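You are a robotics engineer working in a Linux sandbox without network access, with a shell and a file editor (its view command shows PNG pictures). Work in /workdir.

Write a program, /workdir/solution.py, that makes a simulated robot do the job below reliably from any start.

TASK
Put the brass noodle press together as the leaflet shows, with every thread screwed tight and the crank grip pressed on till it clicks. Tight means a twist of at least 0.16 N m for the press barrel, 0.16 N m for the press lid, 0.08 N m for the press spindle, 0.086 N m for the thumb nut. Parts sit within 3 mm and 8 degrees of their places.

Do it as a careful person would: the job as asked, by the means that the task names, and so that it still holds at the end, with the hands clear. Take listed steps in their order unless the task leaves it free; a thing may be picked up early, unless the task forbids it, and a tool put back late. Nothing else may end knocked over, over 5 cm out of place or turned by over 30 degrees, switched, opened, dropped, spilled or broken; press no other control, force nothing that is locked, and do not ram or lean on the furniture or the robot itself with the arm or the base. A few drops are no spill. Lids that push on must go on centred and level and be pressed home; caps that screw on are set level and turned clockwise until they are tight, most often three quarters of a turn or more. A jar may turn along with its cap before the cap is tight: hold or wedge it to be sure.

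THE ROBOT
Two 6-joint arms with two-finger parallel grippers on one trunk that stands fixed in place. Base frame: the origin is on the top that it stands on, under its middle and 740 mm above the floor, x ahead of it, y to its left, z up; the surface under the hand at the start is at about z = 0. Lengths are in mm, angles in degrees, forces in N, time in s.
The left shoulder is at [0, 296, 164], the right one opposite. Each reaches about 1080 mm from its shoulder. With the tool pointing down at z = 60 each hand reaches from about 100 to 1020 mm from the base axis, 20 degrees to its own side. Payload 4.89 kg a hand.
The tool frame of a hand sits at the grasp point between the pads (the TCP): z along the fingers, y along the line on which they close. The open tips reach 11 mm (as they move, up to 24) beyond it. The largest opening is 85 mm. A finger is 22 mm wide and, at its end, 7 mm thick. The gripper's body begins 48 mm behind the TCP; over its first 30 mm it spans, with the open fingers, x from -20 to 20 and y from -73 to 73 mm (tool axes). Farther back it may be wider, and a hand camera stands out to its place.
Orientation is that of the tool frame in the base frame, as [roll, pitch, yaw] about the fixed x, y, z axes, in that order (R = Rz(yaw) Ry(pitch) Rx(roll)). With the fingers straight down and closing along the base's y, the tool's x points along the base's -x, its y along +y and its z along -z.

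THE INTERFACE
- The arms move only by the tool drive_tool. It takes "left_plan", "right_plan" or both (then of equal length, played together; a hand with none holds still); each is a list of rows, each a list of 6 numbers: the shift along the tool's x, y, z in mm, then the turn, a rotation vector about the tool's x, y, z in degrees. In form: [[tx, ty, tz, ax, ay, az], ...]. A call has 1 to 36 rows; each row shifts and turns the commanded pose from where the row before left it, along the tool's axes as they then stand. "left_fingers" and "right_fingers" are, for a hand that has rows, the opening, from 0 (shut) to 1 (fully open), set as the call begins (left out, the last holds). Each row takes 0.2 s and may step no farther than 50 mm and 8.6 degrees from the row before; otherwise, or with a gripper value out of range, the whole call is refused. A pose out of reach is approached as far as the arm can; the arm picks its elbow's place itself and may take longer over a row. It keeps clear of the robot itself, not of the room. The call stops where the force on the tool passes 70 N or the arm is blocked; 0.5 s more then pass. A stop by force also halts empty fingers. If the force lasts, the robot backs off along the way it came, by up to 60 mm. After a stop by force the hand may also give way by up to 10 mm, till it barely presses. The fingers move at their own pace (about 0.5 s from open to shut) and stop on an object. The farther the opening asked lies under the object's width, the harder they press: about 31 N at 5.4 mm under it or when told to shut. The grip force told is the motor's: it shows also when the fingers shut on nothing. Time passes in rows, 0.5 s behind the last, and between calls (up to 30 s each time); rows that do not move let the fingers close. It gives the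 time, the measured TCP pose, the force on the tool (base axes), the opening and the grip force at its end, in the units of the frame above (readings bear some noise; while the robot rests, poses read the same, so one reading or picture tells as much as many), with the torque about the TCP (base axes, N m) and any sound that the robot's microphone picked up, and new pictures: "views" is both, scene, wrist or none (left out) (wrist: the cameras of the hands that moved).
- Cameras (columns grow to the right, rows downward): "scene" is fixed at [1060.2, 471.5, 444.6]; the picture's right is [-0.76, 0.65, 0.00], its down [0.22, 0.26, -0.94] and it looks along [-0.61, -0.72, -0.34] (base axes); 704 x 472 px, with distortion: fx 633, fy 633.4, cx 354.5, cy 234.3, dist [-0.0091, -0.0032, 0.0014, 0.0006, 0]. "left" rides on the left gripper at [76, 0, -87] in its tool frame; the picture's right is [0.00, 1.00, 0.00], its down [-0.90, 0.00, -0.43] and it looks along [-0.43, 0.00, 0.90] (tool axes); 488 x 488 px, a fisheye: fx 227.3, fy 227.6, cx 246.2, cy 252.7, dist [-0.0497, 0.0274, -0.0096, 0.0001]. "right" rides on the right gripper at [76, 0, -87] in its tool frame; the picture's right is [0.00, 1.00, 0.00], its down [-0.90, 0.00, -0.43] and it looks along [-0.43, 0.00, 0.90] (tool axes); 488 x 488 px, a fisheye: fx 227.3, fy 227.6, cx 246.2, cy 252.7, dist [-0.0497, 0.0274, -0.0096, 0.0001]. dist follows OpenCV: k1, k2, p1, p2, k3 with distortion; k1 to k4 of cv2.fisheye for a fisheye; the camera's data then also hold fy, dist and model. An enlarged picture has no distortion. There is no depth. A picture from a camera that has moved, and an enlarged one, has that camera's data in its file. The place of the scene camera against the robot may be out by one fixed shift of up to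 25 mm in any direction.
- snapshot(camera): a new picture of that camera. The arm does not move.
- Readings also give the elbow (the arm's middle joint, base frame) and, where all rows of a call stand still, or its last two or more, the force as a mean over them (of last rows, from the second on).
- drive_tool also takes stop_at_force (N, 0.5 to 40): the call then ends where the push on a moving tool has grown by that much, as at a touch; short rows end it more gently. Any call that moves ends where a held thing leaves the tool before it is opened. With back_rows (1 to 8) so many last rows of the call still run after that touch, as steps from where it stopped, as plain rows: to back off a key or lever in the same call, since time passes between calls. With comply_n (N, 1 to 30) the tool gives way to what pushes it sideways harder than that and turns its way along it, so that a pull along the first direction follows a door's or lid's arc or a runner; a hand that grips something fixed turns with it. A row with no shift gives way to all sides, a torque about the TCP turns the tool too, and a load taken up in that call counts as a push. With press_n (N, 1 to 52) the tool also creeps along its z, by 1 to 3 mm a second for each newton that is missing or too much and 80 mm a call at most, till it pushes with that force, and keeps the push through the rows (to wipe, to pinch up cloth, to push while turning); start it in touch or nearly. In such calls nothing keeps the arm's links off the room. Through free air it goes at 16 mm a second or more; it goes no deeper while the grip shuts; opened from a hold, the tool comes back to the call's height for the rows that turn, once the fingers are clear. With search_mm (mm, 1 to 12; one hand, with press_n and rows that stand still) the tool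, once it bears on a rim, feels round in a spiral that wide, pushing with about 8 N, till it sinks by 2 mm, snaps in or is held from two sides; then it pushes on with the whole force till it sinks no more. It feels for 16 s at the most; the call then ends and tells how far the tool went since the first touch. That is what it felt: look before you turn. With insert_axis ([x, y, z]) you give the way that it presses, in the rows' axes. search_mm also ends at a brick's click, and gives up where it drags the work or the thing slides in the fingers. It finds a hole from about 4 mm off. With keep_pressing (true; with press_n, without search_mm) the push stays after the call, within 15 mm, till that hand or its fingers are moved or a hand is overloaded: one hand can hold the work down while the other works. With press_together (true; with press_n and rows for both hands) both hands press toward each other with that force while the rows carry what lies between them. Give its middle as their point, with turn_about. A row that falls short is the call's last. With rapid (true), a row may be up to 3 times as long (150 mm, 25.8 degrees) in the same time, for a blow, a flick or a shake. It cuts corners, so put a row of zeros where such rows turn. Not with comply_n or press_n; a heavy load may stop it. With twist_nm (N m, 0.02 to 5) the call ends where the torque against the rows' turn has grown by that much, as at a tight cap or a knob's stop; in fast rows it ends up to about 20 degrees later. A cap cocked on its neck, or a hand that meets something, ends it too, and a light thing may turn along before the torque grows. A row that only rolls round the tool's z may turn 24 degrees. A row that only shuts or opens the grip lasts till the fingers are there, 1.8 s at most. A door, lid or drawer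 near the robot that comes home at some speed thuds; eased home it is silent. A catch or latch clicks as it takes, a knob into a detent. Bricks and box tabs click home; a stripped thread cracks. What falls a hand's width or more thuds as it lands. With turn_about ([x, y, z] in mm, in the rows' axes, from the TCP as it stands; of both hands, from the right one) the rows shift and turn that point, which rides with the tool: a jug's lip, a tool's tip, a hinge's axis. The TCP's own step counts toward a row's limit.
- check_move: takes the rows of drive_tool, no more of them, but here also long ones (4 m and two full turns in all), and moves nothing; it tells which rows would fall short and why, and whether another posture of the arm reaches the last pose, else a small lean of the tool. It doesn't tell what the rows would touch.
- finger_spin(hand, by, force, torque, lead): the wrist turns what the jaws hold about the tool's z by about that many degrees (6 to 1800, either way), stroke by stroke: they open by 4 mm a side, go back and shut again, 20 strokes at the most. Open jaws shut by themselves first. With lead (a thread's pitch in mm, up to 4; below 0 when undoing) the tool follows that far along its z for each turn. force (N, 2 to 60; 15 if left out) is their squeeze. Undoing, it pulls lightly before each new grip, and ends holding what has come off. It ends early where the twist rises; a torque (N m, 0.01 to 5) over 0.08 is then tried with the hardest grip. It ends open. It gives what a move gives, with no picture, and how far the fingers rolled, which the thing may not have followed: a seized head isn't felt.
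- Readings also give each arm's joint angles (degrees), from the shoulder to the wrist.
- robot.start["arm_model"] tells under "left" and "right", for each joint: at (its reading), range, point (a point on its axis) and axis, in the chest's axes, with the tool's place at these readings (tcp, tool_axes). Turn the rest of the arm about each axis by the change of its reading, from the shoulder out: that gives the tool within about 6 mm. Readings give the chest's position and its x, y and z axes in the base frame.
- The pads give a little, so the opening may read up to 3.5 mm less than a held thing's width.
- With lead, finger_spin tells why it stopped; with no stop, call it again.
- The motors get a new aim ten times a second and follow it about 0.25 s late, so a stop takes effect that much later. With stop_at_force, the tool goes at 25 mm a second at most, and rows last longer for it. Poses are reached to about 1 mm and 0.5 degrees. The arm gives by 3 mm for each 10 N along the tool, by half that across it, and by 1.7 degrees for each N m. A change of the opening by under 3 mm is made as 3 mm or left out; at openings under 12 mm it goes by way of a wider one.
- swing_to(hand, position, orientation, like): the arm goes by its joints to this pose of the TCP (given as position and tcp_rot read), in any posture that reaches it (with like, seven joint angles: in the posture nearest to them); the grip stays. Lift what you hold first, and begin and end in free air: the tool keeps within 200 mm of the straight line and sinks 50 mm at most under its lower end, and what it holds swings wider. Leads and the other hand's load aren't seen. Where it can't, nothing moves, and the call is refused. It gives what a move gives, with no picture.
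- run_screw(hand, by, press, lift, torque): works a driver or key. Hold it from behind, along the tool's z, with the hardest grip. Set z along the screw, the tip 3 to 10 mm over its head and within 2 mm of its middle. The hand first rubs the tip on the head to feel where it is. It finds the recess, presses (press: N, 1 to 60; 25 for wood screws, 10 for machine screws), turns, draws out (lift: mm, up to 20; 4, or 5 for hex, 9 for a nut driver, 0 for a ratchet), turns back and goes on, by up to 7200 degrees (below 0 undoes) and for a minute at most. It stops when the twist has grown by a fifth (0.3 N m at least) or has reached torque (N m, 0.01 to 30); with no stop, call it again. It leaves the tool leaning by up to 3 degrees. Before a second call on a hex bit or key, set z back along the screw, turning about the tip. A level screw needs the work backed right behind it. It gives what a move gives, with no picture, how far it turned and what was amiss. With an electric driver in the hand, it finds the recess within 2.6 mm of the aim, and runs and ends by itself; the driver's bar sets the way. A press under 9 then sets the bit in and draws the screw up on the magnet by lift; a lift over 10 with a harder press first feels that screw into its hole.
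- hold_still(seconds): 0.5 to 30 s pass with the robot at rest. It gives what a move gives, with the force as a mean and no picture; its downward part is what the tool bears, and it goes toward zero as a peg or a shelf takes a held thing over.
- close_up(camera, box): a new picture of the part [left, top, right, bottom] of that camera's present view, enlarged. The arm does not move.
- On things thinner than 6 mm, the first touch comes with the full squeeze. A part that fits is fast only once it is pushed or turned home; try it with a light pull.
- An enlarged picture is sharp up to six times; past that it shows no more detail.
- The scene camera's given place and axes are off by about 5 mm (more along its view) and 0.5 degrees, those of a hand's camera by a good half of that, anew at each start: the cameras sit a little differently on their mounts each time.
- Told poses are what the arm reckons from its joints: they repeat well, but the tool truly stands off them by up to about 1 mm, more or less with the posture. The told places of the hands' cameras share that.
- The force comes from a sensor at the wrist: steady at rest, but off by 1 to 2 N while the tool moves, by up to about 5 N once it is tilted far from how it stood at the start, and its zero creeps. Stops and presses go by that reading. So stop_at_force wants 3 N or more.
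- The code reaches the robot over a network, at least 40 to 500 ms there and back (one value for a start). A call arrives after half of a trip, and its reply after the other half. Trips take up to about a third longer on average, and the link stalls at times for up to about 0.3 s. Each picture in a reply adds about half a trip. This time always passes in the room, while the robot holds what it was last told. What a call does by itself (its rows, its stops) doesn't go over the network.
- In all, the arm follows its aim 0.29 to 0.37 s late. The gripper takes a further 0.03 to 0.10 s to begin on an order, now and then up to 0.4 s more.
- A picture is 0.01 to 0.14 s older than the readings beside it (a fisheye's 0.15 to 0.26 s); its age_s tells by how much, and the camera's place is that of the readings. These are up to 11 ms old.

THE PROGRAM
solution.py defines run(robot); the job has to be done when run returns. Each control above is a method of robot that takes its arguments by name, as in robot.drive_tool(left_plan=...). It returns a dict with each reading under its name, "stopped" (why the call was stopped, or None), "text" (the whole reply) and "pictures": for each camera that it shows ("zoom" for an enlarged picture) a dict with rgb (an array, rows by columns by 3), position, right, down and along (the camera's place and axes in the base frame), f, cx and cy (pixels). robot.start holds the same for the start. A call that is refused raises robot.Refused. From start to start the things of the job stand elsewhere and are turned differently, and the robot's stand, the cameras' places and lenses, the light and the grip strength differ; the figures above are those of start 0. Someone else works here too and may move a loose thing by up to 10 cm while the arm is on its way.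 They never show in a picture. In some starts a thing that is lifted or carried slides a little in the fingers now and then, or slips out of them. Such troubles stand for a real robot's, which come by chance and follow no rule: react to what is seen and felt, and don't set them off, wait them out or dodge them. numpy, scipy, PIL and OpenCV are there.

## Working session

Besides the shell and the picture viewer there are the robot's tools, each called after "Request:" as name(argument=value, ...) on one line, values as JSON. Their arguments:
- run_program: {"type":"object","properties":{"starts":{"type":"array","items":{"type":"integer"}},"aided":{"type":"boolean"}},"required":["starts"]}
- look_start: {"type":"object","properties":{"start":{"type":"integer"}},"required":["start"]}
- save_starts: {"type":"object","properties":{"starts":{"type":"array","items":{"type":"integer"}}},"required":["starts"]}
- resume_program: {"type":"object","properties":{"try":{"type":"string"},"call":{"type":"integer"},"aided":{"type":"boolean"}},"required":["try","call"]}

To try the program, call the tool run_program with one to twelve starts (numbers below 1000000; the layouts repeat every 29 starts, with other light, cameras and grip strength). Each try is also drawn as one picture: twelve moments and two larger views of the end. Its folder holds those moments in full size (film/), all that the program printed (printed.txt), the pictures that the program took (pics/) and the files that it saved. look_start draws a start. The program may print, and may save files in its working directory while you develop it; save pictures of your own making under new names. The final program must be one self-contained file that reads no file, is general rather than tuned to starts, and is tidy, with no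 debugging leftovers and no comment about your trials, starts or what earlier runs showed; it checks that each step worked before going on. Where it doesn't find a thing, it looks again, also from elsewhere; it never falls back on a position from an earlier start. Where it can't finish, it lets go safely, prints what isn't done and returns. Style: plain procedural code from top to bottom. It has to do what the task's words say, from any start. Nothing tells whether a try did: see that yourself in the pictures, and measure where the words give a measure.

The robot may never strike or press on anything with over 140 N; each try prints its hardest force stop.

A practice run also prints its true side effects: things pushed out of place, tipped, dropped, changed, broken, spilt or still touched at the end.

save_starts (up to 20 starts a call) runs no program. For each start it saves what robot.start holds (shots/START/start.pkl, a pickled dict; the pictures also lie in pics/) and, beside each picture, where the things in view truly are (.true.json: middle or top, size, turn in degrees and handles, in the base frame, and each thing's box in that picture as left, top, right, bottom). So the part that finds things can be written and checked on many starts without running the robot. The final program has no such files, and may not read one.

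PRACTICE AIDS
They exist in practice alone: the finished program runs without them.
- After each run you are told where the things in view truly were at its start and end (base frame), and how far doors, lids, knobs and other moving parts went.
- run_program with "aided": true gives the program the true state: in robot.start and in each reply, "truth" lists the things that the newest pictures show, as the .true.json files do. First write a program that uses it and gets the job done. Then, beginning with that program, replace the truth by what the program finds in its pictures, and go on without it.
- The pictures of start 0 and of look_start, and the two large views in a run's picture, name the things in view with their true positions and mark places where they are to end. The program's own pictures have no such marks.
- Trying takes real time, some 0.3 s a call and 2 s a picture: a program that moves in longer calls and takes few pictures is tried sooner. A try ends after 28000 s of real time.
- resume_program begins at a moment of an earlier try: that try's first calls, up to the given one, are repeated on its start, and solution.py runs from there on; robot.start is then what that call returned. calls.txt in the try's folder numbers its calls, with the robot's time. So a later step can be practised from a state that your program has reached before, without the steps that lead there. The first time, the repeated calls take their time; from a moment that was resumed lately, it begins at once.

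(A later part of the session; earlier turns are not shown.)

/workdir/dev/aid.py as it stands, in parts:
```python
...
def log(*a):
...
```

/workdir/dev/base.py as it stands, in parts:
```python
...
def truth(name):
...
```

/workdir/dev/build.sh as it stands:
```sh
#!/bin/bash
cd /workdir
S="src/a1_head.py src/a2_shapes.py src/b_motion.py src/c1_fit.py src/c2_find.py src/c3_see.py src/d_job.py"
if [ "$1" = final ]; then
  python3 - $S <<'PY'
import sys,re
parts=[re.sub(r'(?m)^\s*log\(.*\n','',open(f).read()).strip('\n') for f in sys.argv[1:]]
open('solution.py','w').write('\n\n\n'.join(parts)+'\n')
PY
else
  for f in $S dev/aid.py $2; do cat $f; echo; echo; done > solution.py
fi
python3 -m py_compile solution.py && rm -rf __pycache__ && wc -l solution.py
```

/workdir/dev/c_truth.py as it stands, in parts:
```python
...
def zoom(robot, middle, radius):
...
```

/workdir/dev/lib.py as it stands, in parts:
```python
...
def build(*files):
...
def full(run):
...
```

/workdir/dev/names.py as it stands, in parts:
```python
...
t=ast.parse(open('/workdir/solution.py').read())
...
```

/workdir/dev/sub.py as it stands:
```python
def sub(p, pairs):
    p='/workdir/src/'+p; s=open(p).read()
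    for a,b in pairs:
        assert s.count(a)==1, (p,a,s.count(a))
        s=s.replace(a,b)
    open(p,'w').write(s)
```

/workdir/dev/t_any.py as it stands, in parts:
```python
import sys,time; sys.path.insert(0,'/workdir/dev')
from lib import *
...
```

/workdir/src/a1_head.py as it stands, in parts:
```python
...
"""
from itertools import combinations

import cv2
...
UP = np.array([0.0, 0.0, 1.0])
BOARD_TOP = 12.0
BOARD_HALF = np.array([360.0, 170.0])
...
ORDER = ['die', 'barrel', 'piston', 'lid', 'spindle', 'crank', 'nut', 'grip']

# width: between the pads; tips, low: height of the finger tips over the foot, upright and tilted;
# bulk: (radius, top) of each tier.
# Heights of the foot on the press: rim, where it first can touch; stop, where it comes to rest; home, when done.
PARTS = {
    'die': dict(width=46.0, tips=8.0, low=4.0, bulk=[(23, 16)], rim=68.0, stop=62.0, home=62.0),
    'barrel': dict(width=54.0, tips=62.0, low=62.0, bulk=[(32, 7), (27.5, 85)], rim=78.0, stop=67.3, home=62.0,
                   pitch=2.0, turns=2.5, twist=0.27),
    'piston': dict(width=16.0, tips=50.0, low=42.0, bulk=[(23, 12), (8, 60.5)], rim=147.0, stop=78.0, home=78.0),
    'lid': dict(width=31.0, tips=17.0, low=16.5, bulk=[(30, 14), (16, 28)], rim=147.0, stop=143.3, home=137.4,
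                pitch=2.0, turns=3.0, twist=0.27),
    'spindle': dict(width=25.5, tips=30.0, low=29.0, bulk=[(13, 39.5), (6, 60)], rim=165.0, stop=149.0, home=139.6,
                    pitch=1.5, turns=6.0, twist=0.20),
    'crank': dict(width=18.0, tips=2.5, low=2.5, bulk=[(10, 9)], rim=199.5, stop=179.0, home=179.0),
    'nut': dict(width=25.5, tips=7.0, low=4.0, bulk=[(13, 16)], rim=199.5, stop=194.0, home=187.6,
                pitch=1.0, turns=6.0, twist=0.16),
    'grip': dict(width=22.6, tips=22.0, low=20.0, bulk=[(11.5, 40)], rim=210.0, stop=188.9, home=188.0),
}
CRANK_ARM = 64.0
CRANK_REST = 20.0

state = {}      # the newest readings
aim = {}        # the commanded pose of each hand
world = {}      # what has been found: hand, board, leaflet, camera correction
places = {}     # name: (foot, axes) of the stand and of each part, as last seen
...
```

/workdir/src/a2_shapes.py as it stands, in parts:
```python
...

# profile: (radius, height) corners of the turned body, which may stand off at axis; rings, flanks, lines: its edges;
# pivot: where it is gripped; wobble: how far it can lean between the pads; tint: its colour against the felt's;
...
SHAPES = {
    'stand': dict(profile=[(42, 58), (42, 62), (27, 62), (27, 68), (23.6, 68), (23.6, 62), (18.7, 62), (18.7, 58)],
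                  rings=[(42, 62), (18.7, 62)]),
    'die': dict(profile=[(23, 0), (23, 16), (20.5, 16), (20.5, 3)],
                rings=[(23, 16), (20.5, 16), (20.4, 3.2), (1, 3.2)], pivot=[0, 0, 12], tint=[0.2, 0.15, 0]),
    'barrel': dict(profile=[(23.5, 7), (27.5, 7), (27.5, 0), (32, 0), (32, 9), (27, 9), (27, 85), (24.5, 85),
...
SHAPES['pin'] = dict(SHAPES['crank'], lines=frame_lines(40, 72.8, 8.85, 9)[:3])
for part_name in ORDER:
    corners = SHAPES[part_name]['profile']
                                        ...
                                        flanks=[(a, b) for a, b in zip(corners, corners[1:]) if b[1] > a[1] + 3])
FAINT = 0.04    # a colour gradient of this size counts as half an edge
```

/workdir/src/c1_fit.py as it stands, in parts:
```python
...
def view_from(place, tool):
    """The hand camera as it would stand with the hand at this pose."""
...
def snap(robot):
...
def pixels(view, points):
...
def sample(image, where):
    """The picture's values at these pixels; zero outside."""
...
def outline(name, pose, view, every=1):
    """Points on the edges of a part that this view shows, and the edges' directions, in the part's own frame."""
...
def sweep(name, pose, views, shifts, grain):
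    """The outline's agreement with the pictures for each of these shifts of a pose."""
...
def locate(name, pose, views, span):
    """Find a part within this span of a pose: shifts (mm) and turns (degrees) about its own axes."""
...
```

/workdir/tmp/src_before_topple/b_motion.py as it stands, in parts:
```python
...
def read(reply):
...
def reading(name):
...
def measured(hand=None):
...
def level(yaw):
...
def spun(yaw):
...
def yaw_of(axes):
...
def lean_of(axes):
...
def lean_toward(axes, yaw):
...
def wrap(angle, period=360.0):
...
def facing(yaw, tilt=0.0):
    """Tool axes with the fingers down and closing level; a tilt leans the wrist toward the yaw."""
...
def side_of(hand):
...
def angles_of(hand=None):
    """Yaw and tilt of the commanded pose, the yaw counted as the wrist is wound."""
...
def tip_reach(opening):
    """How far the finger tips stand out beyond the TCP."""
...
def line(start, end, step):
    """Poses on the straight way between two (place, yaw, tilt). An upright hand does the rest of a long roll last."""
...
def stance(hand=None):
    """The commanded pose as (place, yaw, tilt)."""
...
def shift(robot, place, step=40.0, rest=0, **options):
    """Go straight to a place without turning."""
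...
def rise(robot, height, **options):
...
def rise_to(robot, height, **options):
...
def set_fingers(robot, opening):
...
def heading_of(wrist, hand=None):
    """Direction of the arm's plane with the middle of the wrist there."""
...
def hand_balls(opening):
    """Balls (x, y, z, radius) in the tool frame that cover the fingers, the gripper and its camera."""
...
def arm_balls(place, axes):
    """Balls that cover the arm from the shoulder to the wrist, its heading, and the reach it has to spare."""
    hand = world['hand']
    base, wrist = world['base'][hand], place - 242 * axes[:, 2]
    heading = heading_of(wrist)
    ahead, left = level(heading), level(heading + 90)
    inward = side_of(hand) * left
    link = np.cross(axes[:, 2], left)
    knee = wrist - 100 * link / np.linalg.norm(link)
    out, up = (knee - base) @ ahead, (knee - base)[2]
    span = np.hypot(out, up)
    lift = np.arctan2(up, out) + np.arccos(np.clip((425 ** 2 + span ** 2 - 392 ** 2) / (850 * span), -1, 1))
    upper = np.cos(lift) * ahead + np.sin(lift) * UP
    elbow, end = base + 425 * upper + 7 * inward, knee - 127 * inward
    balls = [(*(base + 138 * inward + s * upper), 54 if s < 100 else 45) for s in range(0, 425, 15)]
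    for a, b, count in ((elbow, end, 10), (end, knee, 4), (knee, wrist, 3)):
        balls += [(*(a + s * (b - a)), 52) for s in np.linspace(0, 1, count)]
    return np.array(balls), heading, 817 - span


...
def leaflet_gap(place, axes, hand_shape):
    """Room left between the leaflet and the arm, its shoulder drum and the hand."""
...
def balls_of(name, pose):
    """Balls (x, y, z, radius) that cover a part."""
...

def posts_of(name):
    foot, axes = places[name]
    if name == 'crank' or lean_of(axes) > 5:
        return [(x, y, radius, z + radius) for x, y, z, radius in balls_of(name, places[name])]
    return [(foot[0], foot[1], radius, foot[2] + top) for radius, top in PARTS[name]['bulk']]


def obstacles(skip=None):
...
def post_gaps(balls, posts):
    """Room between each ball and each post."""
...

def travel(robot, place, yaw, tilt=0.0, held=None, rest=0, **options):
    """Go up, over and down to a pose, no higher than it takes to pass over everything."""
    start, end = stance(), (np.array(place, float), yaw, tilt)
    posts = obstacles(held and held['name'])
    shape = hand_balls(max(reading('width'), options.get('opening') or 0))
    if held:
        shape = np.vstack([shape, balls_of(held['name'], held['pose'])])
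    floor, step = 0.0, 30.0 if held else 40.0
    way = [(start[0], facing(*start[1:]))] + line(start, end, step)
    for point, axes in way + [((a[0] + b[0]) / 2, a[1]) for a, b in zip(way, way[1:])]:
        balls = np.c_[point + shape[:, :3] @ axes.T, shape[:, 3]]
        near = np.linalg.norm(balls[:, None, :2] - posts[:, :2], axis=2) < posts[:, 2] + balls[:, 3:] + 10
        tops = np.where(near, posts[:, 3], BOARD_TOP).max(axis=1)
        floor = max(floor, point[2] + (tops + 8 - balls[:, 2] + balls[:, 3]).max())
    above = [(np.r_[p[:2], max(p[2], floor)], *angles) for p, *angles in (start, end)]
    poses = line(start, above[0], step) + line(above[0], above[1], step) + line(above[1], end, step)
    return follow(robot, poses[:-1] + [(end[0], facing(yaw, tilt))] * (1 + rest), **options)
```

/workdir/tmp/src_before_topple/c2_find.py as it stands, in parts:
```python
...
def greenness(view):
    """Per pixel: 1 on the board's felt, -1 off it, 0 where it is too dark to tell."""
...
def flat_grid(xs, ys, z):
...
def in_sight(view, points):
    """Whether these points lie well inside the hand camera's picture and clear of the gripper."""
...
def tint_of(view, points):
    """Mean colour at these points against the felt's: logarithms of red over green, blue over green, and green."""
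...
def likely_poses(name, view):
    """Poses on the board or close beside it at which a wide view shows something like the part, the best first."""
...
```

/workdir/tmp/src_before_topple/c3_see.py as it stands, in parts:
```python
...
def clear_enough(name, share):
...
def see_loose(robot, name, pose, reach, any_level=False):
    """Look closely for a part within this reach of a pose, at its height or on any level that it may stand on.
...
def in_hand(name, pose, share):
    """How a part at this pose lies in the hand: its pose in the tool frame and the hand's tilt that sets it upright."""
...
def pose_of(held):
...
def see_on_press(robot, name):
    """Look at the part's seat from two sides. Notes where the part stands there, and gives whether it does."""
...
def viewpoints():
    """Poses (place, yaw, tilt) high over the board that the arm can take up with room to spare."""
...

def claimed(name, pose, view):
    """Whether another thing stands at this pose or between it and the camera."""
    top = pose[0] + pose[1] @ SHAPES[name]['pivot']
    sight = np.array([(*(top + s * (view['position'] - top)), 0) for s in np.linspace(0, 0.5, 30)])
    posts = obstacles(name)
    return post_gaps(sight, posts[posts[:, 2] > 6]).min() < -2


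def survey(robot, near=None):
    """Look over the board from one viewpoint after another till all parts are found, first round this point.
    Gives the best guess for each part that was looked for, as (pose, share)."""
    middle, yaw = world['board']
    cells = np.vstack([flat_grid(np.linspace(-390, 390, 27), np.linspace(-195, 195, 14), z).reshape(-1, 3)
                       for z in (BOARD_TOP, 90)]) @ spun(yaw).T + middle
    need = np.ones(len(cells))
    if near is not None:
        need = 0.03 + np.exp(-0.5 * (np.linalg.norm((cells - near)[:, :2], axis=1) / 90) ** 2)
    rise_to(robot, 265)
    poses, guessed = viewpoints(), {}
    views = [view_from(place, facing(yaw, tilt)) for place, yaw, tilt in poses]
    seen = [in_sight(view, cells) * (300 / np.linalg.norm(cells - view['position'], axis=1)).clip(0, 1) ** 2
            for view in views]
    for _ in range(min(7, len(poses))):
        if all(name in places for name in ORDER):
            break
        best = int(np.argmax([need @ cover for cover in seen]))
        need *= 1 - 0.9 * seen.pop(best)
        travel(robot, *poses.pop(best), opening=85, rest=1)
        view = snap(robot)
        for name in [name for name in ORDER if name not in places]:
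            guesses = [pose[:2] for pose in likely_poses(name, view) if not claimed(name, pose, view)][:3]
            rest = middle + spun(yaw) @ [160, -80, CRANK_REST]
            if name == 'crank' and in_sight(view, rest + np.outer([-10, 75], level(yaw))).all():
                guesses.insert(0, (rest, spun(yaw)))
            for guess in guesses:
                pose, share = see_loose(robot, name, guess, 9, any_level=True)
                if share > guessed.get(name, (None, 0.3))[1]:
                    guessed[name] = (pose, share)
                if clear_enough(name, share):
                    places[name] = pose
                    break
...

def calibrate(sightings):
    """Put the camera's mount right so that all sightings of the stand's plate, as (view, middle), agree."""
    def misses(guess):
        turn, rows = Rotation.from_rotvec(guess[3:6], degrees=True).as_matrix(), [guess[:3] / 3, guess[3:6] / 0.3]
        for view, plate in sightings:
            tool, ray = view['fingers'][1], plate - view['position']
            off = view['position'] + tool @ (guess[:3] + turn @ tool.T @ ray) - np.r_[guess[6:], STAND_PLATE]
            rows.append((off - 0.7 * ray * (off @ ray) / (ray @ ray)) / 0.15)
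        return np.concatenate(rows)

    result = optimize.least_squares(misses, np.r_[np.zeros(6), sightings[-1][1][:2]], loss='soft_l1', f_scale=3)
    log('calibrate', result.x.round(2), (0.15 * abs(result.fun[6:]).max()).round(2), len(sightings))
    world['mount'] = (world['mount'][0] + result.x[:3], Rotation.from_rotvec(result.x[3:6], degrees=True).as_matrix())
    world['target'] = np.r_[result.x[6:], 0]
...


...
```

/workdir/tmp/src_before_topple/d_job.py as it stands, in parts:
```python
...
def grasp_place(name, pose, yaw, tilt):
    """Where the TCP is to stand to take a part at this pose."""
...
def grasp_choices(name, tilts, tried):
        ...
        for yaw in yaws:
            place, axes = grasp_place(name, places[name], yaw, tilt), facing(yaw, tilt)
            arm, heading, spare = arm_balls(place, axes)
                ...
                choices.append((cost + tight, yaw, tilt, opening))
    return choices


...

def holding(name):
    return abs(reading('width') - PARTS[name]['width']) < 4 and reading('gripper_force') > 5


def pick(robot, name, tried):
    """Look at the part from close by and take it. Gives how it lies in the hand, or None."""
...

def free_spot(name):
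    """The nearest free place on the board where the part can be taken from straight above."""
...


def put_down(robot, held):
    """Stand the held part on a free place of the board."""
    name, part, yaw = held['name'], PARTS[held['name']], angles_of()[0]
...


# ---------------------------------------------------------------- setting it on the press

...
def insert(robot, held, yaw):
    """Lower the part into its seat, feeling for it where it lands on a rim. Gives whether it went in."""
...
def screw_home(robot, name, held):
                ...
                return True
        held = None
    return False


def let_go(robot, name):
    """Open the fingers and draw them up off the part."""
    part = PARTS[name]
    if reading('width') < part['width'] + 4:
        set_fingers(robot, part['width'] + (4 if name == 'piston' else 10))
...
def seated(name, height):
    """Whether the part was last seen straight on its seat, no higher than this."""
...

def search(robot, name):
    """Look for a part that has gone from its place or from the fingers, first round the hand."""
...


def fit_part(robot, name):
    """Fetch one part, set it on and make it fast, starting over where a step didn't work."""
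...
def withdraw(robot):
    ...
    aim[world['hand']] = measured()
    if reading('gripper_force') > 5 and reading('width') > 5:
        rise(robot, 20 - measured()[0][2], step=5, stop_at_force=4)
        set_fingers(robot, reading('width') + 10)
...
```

```bash
cd /workdir; cat > tmp/e.py <<'EOF'
import sys,re; sys.path.insert(0,'/workdir/dev')
from sub import sub
def cut(f,a,b,new=''):
    p='/workdir/src/'+f; s=open(p).read(); i=s.index(a); j=s.index(b,i) if b else len(s)
    open(p,'w').write(s[:i]+new+s[j:])
sub('a1_head.py',[("from itertools import combinations\n","from itertools import combinations, product\n")])
cut('a1_head.py','# width: between','CRANK_ARM =','''# width: between the pads; tips, low: height of the finger tips over the foot, upright and tilted;
# belt: (width, height) where it is taken when toppled; bulk: (radius, top) of each tier.
# Heights of the foot on the press: rim, where it first can touch; stop, where it comes to rest; home, when done.
PARTS = {
    'die': dict(width=46.0, tips=8.0, low=4.0, belt=(46, 10), bulk=[(23, 16)],
                rim=68.0, stop=62.0, home=62.0),
    'barrel': dict(width=54.0, tips=62.0, low=62.0, belt=(54, 50), bulk=[(32, 7), (27.5, 85)],
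                   rim=78.0, stop=67.3, home=62.0, pitch=2.0, turns=2.5, twist=0.27),
    'piston': dict(width=16.0, tips=50.0, low=42.0, belt=(16, 40), bulk=[(23, 12), (8, 60.5)],
                   rim=147.0, stop=78.0, home=78.0),
    'lid': dict(width=31.0, tips=17.0, low=16.5, belt=(60, 10), bulk=[(30, 14), (16, 28)],
                rim=147.0, stop=143.3, home=137.4, pitch=2.0, turns=3.0, twist=0.27),
    'spindle': dict(width=25.5, tips=30.0, low=29.0, belt=(26, 33), bulk=[(13, 39.5), (6, 60)],
                    rim=165.0, stop=149.0, home=139.6, pitch=1.5, turns=6.0, twist=0.20),
    'crank': dict(width=18.0, tips=2.5, low=2.5, bulk=[(10, 9)],
                  rim=199.5, stop=179.0, home=179.0),
    'nut': dict(width=25.5, tips=7.0, low=4.0, belt=(26, 11), bulk=[(13, 16)],
                rim=199.5, stop=194.0, home=187.6, pitch=1.0, turns=6.0, twist=0.16),
    'grip': dict(width=22.6, tips=22.0, low=20.0, belt=(23, 29), bulk=[(11.5, 40)],
                 rim=210.0, stop=188.9, home=188.0),
}
TILTS = (-45, 55)    # how far the hand can tilt close over the board
''')
cut('a2_shapes.py','for part_name in ORDER','FAINT','')
sub('a2_shapes.py',[
("""# profile: (radius""",'''def all_round(shape):
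    """A turned shape with the edges that can show from any side: its larger outer corners and its flanks."""
    corners = [(0, shape['profile'][0][1]), *shape['profile'], (0, shape['profile'][-1][1])]
    rings = [b for a, b, c in zip(corners, corners[1:], corners[2:])
             if b[0] > 5 and (b[0] - a[0]) * (c[1] - b[1]) > (b[1] - a[1]) * (c[0] - b[0])]
    return dict(shape, rings=rings, flanks=[(a, b) for a, b in zip(corners, corners[1:]) if b[1] > a[1] + 3])


# profile: (radius'''),
("FAINT = 0.04","""SHAPES.update({'whole ' + name: SHAPES[name] if name == 'crank' else all_round(SHAPES[name]) for name in ORDER})
SHAPES['whole spindle'].update(flanks=SHAPES['whole spindle']['flanks'][1:], sure=0.36)
FAINT = 0.04"""),
])
sub('b_motion.py',[
("    return np.array(balls), heading, 817 - span","    return np.array(balls), heading, min(817 - span, span - 200)"),
("""def travel(robot""",'''def sight_gaps(points, eye, posts):
    """How far the line from each of these points to the camera stays from all posts."""
    ways = points + np.linspace(0, 0.7, 40)[:, None, None] * (eye - points)
    return np.min([post_gaps(np.c_[way, np.zeros(len(way))], posts).min(axis=1) for way in ways], axis=0)


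def arm_strain(place, yaw, tilt, posts):
    """What the arm lacks at this pose in reach, in turn of the wrist and in room, as a cost."""
    axes = facing(yaw, tilt)
    arm, heading, spare = arm_balls(place, axes)
    room = min(post_gaps(arm, posts).min(), (arm[:, 2] - arm[:, 3]).min() - BOARD_TOP)
    return (2 * max(0, 10 - leaflet_gap(place, axes, hand_balls(85))) + 10 * max(0, 15 - min(spare, room))
            + 0.01 * abs(yaw - heading) + 10 * max(0, abs(yaw - heading) - 171 + 0.2 * abs(tilt)))


def hand_strain(place, yaw, tilt, opening, posts):
    """What the hand lacks in room at this pose, as a cost."""
    shape = hand_balls(opening)
    gap = post_gaps(np.c_[place + shape[:, :3] @ facing(yaw, tilt).T, shape[:, 3]], posts).min()
    return 0.3 * max(0, 15 - gap) + 8 * max(0, 4 - gap)


def travel(robot'''),
("""def posts_of(name):""",'''def base_of(name, pose):
    """The point under the middle of a part, as high as its lowest point."""
    balls = balls_of(name, pose)
    return np.r_[(balls[:, :2].min(axis=0) + balls[:, :2].max(axis=0)) / 2, (balls[:, 2] - balls[:, 3]).min()]


def posts_of(name):'''),
])
cut('c3_see.py','def claimed','def calibrate','''def claimed(name, pose, view):
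    """Whether another thing stands at this pose or between it and the camera."""
    top, posts = pose[0] + pose[1] @ SHAPES[name]['pivot'], obstacles(name)
    return sight_gaps(top[None], view['position'], posts[posts[:, 2] > 6])[0] < -2


def survey(robot):
    """Look over the board from one viewpoint after another till all loose parts are found standing on it.
    The first views are kept, to tell later what has changed."""
    middle, yaw = world['board']
    cells = np.vstack([flat_grid(np.linspace(-390, 390, 27), np.linspace(-195, 195, 14), z).reshape(-1, 3)
                       for z in (BOARD_TOP, 90)]) @ spun(yaw).T + middle
    rise_to(robot, 265)
    poses, need, kept = viewpoints(), np.ones(len(cells)), world.setdefault('overviews', [])
    press = np.array([[*places['stand'][0][:2], 40, 200]])
    seen = [in_sight(view, cells) * (300 / np.linalg.norm(cells - view['position'], axis=1)).clip(0, 1) ** 2
            * (sight_gaps(cells, view['position'], press) > 0)
            for view in [view_from(place, facing(*angles)) for place, *angles in poses]]
    for _ in range(min(7, len(poses))):
        if all(name in places for name in ORDER) and len(kept) >= 4:
            break
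        best = int(np.argmax([need @ cover for cover in seen]))
        need *= 1 - 0.9 * seen.pop(best)
        viewpoint = poses.pop(best)
        travel(robot, *viewpoint, opening=85, rest=1)
        view = snap(robot)
        if len(kept) < 4:
            kept.append((viewpoint, view))
        for name in [name for name in ORDER if name not in places]:
            guesses = [pose[:2] for pose in likely_poses(name, view) if not claimed(name, pose, view)][:3]
            rest = middle + spun(yaw) @ [160, -80, CRANK_REST]
            if name == 'crank' and in_sight(view, rest + np.outer([-10, 75], level(yaw))).all():
                guesses.insert(0, (rest, spun(yaw)))
            for guess in guesses:
                pose, share = see_loose(robot, name, guess, 9, any_level=True)
                if clear_enough(name, share):
                    places[name] = pose
                    break
    log('SURVEY' if any(n not in places for n in ORDER) else 'survey', 'missing', [n for n in ORDER if n not in places])


''')
open('/workdir/src/c4_lost.py','w').write('''# ---------------------------------------------------------------- finding a part that has fallen or been moved

def new_spots(name, before, after, near):
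    """Points where something has turned up between two like views: first those of the part's colour near a point."""
    (middle, yaw), height = world['board'], BOARD_TOP + 3 + 0.3 * PARTS[name]['bulk'][-1][1]
    cells = middle + flat_grid(*(np.arange(-half - 120, half + 121, 2.0) for half in BOARD_HALF), height) @ spun(yaw).T
    old, new = (tint_of(view, cells[:, :, None]) for view in (before, after))
    changed = ndimage.uniform_filter(abs(new - old)[..., :2].sum(axis=2), 3) > 0.13
    changed &= in_sight(after, cells) & (sample(greenness(after), pixels(after, cells)) < -0.5)
    others = [post for other in ORDER if other in places for post in posts_of(other)]
    if others and changed.any():
        changed[changed] = sight_gaps(cells[changed], after['position'], np.array(others)) > 3
    labels, count = ndimage.label(ndimage.binary_dilation(changed, iterations=3))
    spots = []
    for patch in (changed & (labels == label + 1) for label in range(count)):
        if patch.sum() > 20:
            spot = (cells[patch].min(axis=0) + cells[patch].max(axis=0)) / 2
            odd = (new[patch].mean(axis=0) - SHAPES[name]['tint']) / [0.25, 0.4, 0.9]
            merit = min(patch.sum(), 100) / (1 + odd @ odd) / (200 + np.linalg.norm((spot - near)[:2]))
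            spots.append((merit, spot))
    log('spots', [(round(m, 2), s.round()) for m, s in sorted(spots, key=lambda s: -s[0])])
    return [spot for _, spot in sorted(spots, key=lambda s: -s[0])[:3]]


def close_viewpoints(spot):
    """The two poses over a spot that show it best, from near by and from two sides."""
    posts, choices = obstacles(), []
    for height, turn, tilt in product((130, 190, 250), range(-150, 151, 30), (0, 25)):
        yaw = heading_of(spot) + turn
        place = spot - (height - spot[2]) * facing(yaw, tilt)[:, 2]
        ray = place + facing(yaw, tilt) @ world['mount'][0] - spot
        shown = np.clip(sight_gaps(spot[None], spot + ray, posts[posts[:, 3] > 45])[0] / 15, 0.01, 1)
        cost = arm_strain(place, yaw, tilt, posts) + hand_strain(place, yaw, tilt, 85, posts) + 0.4 * tilt
        choices.append((ray / (ray @ ray) * shown * np.exp(-cost / 15), (place, yaw, tilt)))
    pair = max(combinations(choices, 2), key=lambda two: np.linalg.norm(np.cross(two[0][0], two[1][0])))
    return sorted((viewpoint for _, viewpoint in pair), key=lambda viewpoint: abs(viewpoint[1] - angles_of()[0]))


def attitudes(name):
    """Axes for the ways in which a part may lie: the crank roughly flat, the others anyhow."""
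    if name == 'crank':
        angles = list(product(range(0, 360, 6), range(-24, 25, 12)))
    else:
        angles = [(yaw, lean) for lean in range(0, 181, 15)
                  for yaw in np.linspace(0, 360, 1 + int(35 * np.sin(np.radians(lean))), endpoint=False)]
    return Rotation.from_euler('ZY', angles, degrees=True).as_matrix()


def evidence(name, pose, share, views):
    """A fitted pose counts the more, the more edges it explains and the less bare felt shows within it."""
    shape = SHAPES['whole ' + name]
    body = [(radius - 1) * level(a) + z * UP for (radius, low), (_, high) in zip(shape['profile'], shape['profile'][1:])
            for z in np.arange(low + 1, high, 3) for a in range(0, 360, 30)]
    body = pose[0] + (np.array(body) + shape.get('axis', 0)) @ pose[1].T
    covered = np.mean([tint_of(view, body[:, None])[:, 0] > 0.05 for view in views])
    return sum(len(outline('whole ' + name, pose, view)[0]) for view in views) * (share * covered) ** 3


def any_pose(name, spot, views):
    """Fit a part round this spot, whichever way it lies. Gives its pose and the share of its outline that shows."""
    (middle, yaw), steps, flat = world['board'], np.arange(-18, 19, 2.0), name == 'crank'
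    off_board = (abs((spot - middle) @ spun(yaw))[:2] > BOARD_HALF - 25).any()
    shifts = np.vstack([flat_grid(steps, steps, z).reshape(-1, 3) for z in [12, 20, 28] + [0, 6] * int(off_board)])
    tries = []
    for axes in attitudes(name):
        foot = spot * [1, 1, 0] - base_of(name, (np.zeros(3), axes))
        scores = sweep('whole ' + name, (foot, axes), views, shifts, 1.3)
        tries.append((scores.max(), foot + shifts[scores.argmax()], axes))
    guesses, long_axis = [] if flat else [tries[0][1:], tries[-1][1:]], 0 if flat else 2
    for _, foot, axes in sorted(tries, key=lambda t: -t[0]):
        if len(guesses) < 5 and all(axes[:, long_axis] @ other[:, long_axis] < 0.9 for _, other in guesses):
            guesses.append((foot, axes))
    if name == 'spindle':
        guesses += [(foot + 2 * PARTS[name]['belt'][1] * axes[:, 2], axes * [-1, 1, -1]) for foot, axes in guesses[2:]]
    fits = [locate('whole ' + name, guess, views, [2.5, 2.5, 4, 6, 6, 3 * flat]) for guess in guesses]
    return max(fits, key=lambda fit: evidence(name, *fit, views))


def see_fallen(robot, name, spot):
    """Look at a spot from two sides. Notes how the part lies there, and gives whether it does."""
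    views, size = [], np.ptp(balls_of(name, (np.zeros(3), np.eye(3)))[:, :3], axis=0).max() / 2
    for viewpoint in close_viewpoints(spot):
        travel(robot, *viewpoint, opening=85, rest=1)
        views.append(zoom(robot, spot, size + 30))
    (foot, axes), share = any_pose(name, spot, views)
    log('FALLEN', name, base_of(name, (foot, axes)).round(1), 'lean', round(lean_of(axes), 1), round(share, 2), truth(name) and (truth(name)['centre'], truth(name)['tilt']))
    if clear_enough('whole ' + name, share):
        places[name] = (foot, axes if lean_of(axes) > 2.5 else spun(yaw_of(axes)))
    return name in places


def search(robot, name):
    """Look for a part that has gone from its place or from the fingers: on its seat, where the board has changed,
    and then everywhere. Gives whether it was found."""
    near, checked = measured()[0], []
    rise_to(robot, 265)
    if np.linalg.norm((near - world['target'])[:2]) < 90 and see_on_press(robot, name):
        return True
    for viewpoint, before in sorted(world['overviews'], key=lambda kept: np.linalg.norm(kept[1]['position'] - near)):
        travel(robot, *viewpoint, opening=85, rest=1)
        for spot in new_spots(name, before, snap(robot), near):
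            if all(np.linalg.norm(spot - other) > 10 for other in checked):
                checked.append(spot)
                if see_fallen(robot, name, spot):
                    return True
    survey(robot)
    return name in places
''')
cut('d_job.py','def search','def fit_part')
cut('d_job.py','            place, axes = grasp_place(name, places[name], yaw, tilt), facing','    return choices','''            place = grasp_place(name, places[name], yaw, tilt)
            eye = place + facing(yaw, tilt) @ world['mount'][0] + 40 * UP
            sight = np.array([(*(eye + s * (foot + 10 * UP - eye)), 6) for s in np.linspace(0.2, 0.85, 8)])
            cost = (arm_strain(place, yaw, tilt, posts) + 0.2 * tilt + 15 * (tilt > 0)
                    + 6 * (post_gaps(sight, posts).min() < 0) + abs(lean_toward(places[name][1], yaw + 90))
                    + 5 * sum(abs(wrap(yaw - other)) < 40 for other in tried))
            for margin in (8.0, 5.0, 3.0):
                opening = part['width'] + 2 * margin
                tight = hand_strain(place, yaw, tilt, opening, posts) + 1.5 * (8 - margin)
                choices.append((cost + tight, yaw, tilt, opening))
''')
sub('d_job.py',[("""def holding(name):
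    return abs(reading('width') - PARTS[name]['width']) < 4 and reading('gripper_force') > 5
""","""def gripping():
    return reading('width') > 5 and reading('gripper_force') > 5


def holding(name):
    return gripping() and abs(reading('width') - PARTS[name]['width']) < 4
"""),
("    if reading('gripper_force') > 5 and reading('width') > 5:\n","    if gripping():\n"),
("""        held = None
        if not seated(name, part['stop'] + 2.5):
            held = pick(robot, name, tried)
            if held is not None and angles_of()[1] > 10:
""","""        held = None
        if name != 'crank' and lean_of(places[name][1]) > 20:
            turn_up(robot, name, tried)
            continue
        if not seated(name, part['stop'] + 2.5):
            held = pick(robot, name, tried)
            if held is not None and abs(held['tilt']) > 10:
"""),
("                put_down(robot, held)\n                continue","                put_down(robot, held, held['tilt'])\n                continue"),
("    put_down(robot, held)\n    return False","    put_down(robot, held, held['tilt'])\n    return False"),
])
cut('d_job.py','def free_spot','# ---------------------------------------------------------------- setting it on','''def resting_place(held, tilt):
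    """TCP place and yaw for setting the held part on a free spot of the board where it is easy to take again."""
    name, (middle, board_yaw), now = held['name'], world['board'], stance()
    posts, radius = obstacles(name), 45 if name == 'crank' else PARTS[name]['bulk'][0][0]
    grid = flat_grid(np.arange(-300, 301, 30), np.arange(-120, 121, 30), BOARD_TOP).reshape(-1, 3)
    spots = middle + grid @ spun(board_yaw).T
    gaps = post_gaps(np.c_[spots, np.full(len(spots), radius)], posts).min(axis=1)
    costs = 0.03 * np.linalg.norm(spots - now[0], axis=1) + np.interp(gaps, [-30, 10, 45], [300, 10, 0])
    best = (np.inf, None, None)
    for cost, spot in zip(np.sort(costs), spots[np.argsort(costs)]):
        heading = heading_of(spot)
        for yaw in [now[1], *(heading + np.arange(-150, 151, 30))] * int(cost < best[0]):
            foot, axes = (facing(yaw, tilt) @ part for part in held['pose'])
            place, top = spot - base_of(name, (foot, axes)), np.degrees(np.arctan2(axes[1, 2], axes[0, 2]))
            again = (yaw if name == 'crank' else heading + 90 * side_of(world['hand']), 0)
            if lean_of(axes) > 45:
                again = (heading + wrap(top - heading), 45)
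            total = cost + 0.03 * abs(yaw - now[1]) + hand_strain(place, yaw, tilt, reading('width') + 12, posts)
            if total < best[0]:
                total += arm_strain(place, yaw, tilt, posts) + hand_strain(spot + 25 * UP, *again, 70, posts)
                total += arm_strain(spot + 25 * UP, *again, posts)
            if total < best[0]:
                way = line(now, (place, yaw, tilt), 60)
                total += 2 * max([0] + [-leaflet_gap(point + 25 * UP, tool, hand_balls(85)) for point, tool in way])
                best = min(best, (total, place, yaw), key=lambda choice: choice[0])
    log('rest', name, round(best[0], 1), best[1].round(), round(best[2]), round(tilt), 'from', round(now[1]), round(now[2]))
    return best[1:]


def put_down(robot, held, tilt):
    """Set the held part on a free place of the board with the hand so tilted. Notes its place if it then stands."""
    name = held['name']
    target, yaw = resting_place(held, tilt)
    places.pop(name)
    travel(robot, target + 12 * UP, yaw, tilt, held, rest=1)
    if gripping():
        shift(robot, target - 8 * UP, step=2, stop_at_force=3)
    if not gripping():
        log('LOST', name, 'putting down', measured()[0].round())
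        return
    rise(robot, 0.5)
    foot, axes = pose_of(held)
    if lean_of(axes) < 10:
        places[name] = (np.r_[foot[:2], BOARD_TOP], spun(yaw_of(axes)))
    log('put down', name, (measured()[0] - target).round(1), round(lean_of(axes)))
    set_fingers(robot, reading('width') + 14)
    rise(robot, PARTS[name]['bulk'][-1][1] - PARTS[name]['tips'] + 35, step=15)


def toppled_choices(name, tried):
    """Ways to take a toppled part, across its belt or by its ends, as (cost, place, yaw, tilt, opening, last tilt).
    The last tilt is the hand's for setting it down: upright if the hand can turn that far, else nearer to it."""
    (foot, axes), posts, length = places[name], obstacles(name), PARTS[name]['bulk'][-1][1]
    top, floor, choices = np.degrees(np.arctan2(axes[1, 2], axes[0, 2])), base_of(name, places[name])[2], []
    for turn, tilt in product(range(0, 360, 30), range(TILTS[0], TILTS[1] + 1, 10)):
        tool = facing(top + turn, tilt)
        skew, lean = abs(axes[:, 2] @ tool[:, 1]), lean_toward(axes, top + turn)
        width, height = PARTS[name]['belt'] if skew < 0.2 else (length, length / 2)
        if 0.2 <= skew < 0.9 or width > 75:
            continue
        tip = foot + height * axes[:, 2] + (3 + 0.05 * width) * tool[:, 2]
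        tip[2] = max(tip[2], floor + 2 + 11 * abs(tool[2, 0]))
        place = tip - tip_reach(width) * tool[:, 2]
        heading = heading_of(place - 242 * tool[:, 2])
        yaw, upright = heading + wrap(top + turn - heading), wrap(tilt - lean)
        last = np.clip(upright, *TILTS)
        left = abs(upright - last)
        if skew > 0.2 or (left > 8 and abs(lean) < 120):
            last, left = tilt, lean_of(axes)
        cost = (arm_strain(place, yaw, tilt, posts) + 0.05 * abs(tilt) + min(left, 8) + 0.35 * left + 15 * (skew > 0.2)
                + 10 * sum(abs(wrap(yaw - other)) < 20 for other in tried))
        for margin in (8.0, 5.0, 3.0):
            tight = hand_strain(place, yaw, tilt, width + 2 * margin, posts) + 1.5 * (8 - margin)
            choices.append((cost + tight, place, yaw, tilt, width + 2 * margin, last))
    return choices


def turn_up(robot, name, tried):
    """Take a toppled part and set it down again: on its foot, or else so that this can be done next."""
    cost, place, yaw, tilt, opening, last = min(toppled_choices(name, tried), key=lambda choice: choice[0])
    log('TURN', name, 'cost', round(cost, 1), place.round(), 'yaw', round(yaw), 'tilt', tilt, round(last), opening)
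    travel(robot, np.r_[place[:2], aim[world['hand']][0][2]], yaw, opening=opening)
    travel(robot, place + 30 * UP, yaw, tilt, rest=1)
    shift(robot, place, step=5, rest=1, stop_at_force=5)
    if measured()[0][2] < place[2] + 3:
        set_fingers(robot, 0)
    if gripping():
        put_down(robot, in_hand(name, places[name], 0), last)
    else:
        log('NO GRIP', name, state['stopped'], (measured()[0] - place).round(1), reading('width'))
        tried.append(yaw)
        places.pop(name)
        set_fingers(robot, opening)


''')
EOF
python3 tmp/e.py; sed -i 's#src/c3_see.py src/d_job.py#src/c3_see.py src/c4_lost.py src/d_job.py#' dev/build.sh; dev/build.sh; python3 dev/names.py; cat dev/names.py; tail -5 runs/020_start46/calls.txt; grep -n "LOST" runs/020_start4[67]/log.txt
```

```text
1620 solution.py
import ast,sys,builtins
t=ast.parse(open('/workdir/solution.py').read())
top=set(dir(builtins))
for n in ast.walk(t):
    if isinstance(n,(ast.Import,ast.ImportFrom)): top|={(a.asname or a.name).split('.')[0] for a in n.names}
for n in t.body:
    if isinstance(n,(ast.FunctionDef,ast.ClassDef)): top.add(n.name)
    else: top|={m.id for m in ast.walk(n) if isinstance(m,ast.Name) and isinstance(m.ctx,ast.Store)}
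used=set()
for n in t.body:
    loc={m.id for m in ast.walk(n) if isinstance(m,ast.Name) and isinstance(m.ctx,ast.Store)}|{a.arg for m in ast.walk(n) if isinstance(m,ast.arguments) for a in m.args+m.kwonlyargs+[x for x in (m.vararg,m.kwarg) if x]}|{m.name for m in ast.walk(n) if isinstance(m,(ast.FunctionDef,ast.ExceptHandler))}
    loads={m.id for m in ast.walk(n) if isinstance(m,ast.Name) and isinstance(m.ctx,ast.Load)}
    used|=loads
    for x in loads-loc-top: print('undefined',x,'in',getattr(n,'name',n.lineno))
    if isinstance(n,ast.FunctionDef):
        for x in {m.id for m in ast.walk(n) if isinstance(m,ast.Name) and isinstance(m.ctx,ast.Store)}-loads-{'_'}: print('unused local',x,'in',n.name)
for x in top-set(dir(builtins))-used: print('unused',x)
264 473.4 s close_up
265 473.8 s close_up
266 478.2 s drive_tool
267 478.4 s snapshot
268 480.2 s drive_tool
runs/020_start46/log.txt:110:361 LOST crank [590. -95. 237.] foot [ 591. -105.  210.] stopped in row 12 (right hand): the held thing left the tool; the commanded pose is now the measured one
runs/020_start46/log.txt:130:449 LOST nut [545.  14. 191.] foot [545.  14. 160.] stopped in row 6 (right hand): the held thing left the tool; the commanded pose is now the measured one
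runs/020_start47/log.txt:161:534 LOST grip [567. -96. 268.] foot [567. -95. 222.] stopped in row 12 (right hand): the held thing left the tool; the commanded pose is now the measured one
```

```bash
cd /workdir; cat > dev/drop2.py <<'EOF'
rng = np.random.default_rng()
DROP = set(DROPS)
_carry = carry


def carry(robot, held, yaw):
    name = held['name']
    if name not in DROP:
        return _carry(robot, held, yaw)
    DROP.discard(name)
    start, posts = aim[world['hand']][0], obstacles(name)
    out = np.degrees(np.arctan2(*(start - world['target'])[1::-1]))
    for _ in range(300):
        spot = world['target'] * [1, 1, 0] + rng.uniform(70, 190) * level(out + rng.uniform(-25, 25))
        tilt = rng.choice({'barrel': [45, 55], 'piston': [25, 60, 70], 'spindle': [2, 10, 30], 'grip': [2, 10, 30], 'crank': [2, 20, 40]}.get(name, [55, 65, 75, 85]))
        spot[2] = rng.uniform(70, 110) if name == 'barrel' else rng.uniform(80, 200)
        yaw = heading_of(spot) + rng.uniform(-140, 140)
        place = spot - facing(yaw, tilt) @ held['pose'][0]
        if arm_strain(place, yaw, tilt, posts) + hand_strain(place, yaw, tilt, 85, posts) < 2 and tilt * abs(np.sin(np.radians(yaw - heading_of(spot)))) < 66:
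            break
    travel(robot, place + 40 * UP, yaw, 0, held)
    travel(robot, place, yaw, tilt, held, rest=1)
    set_fingers(robot, reading('width') + 25)
    log('drop', name, tilt, spot.round())
    rise(robot, 40)
    travel(robot, aim[world['hand']][0], yaw, 0)
    return False
EOF
cat > dev/bd.sh <<'EOF'
#!/bin/bash
cd /workdir; echo "DROPS = '$1'.split(',')" | cat - dev/drop2.py > tmp/hook.py; dev/build.sh dev tmp/hook.py
EOF
chmod +x dev/bd.sh; dev/bd.sh die,piston,lid,spindle,crank,nut,grip; python3 dev/names.py
```

```text
1650 solution.py
```

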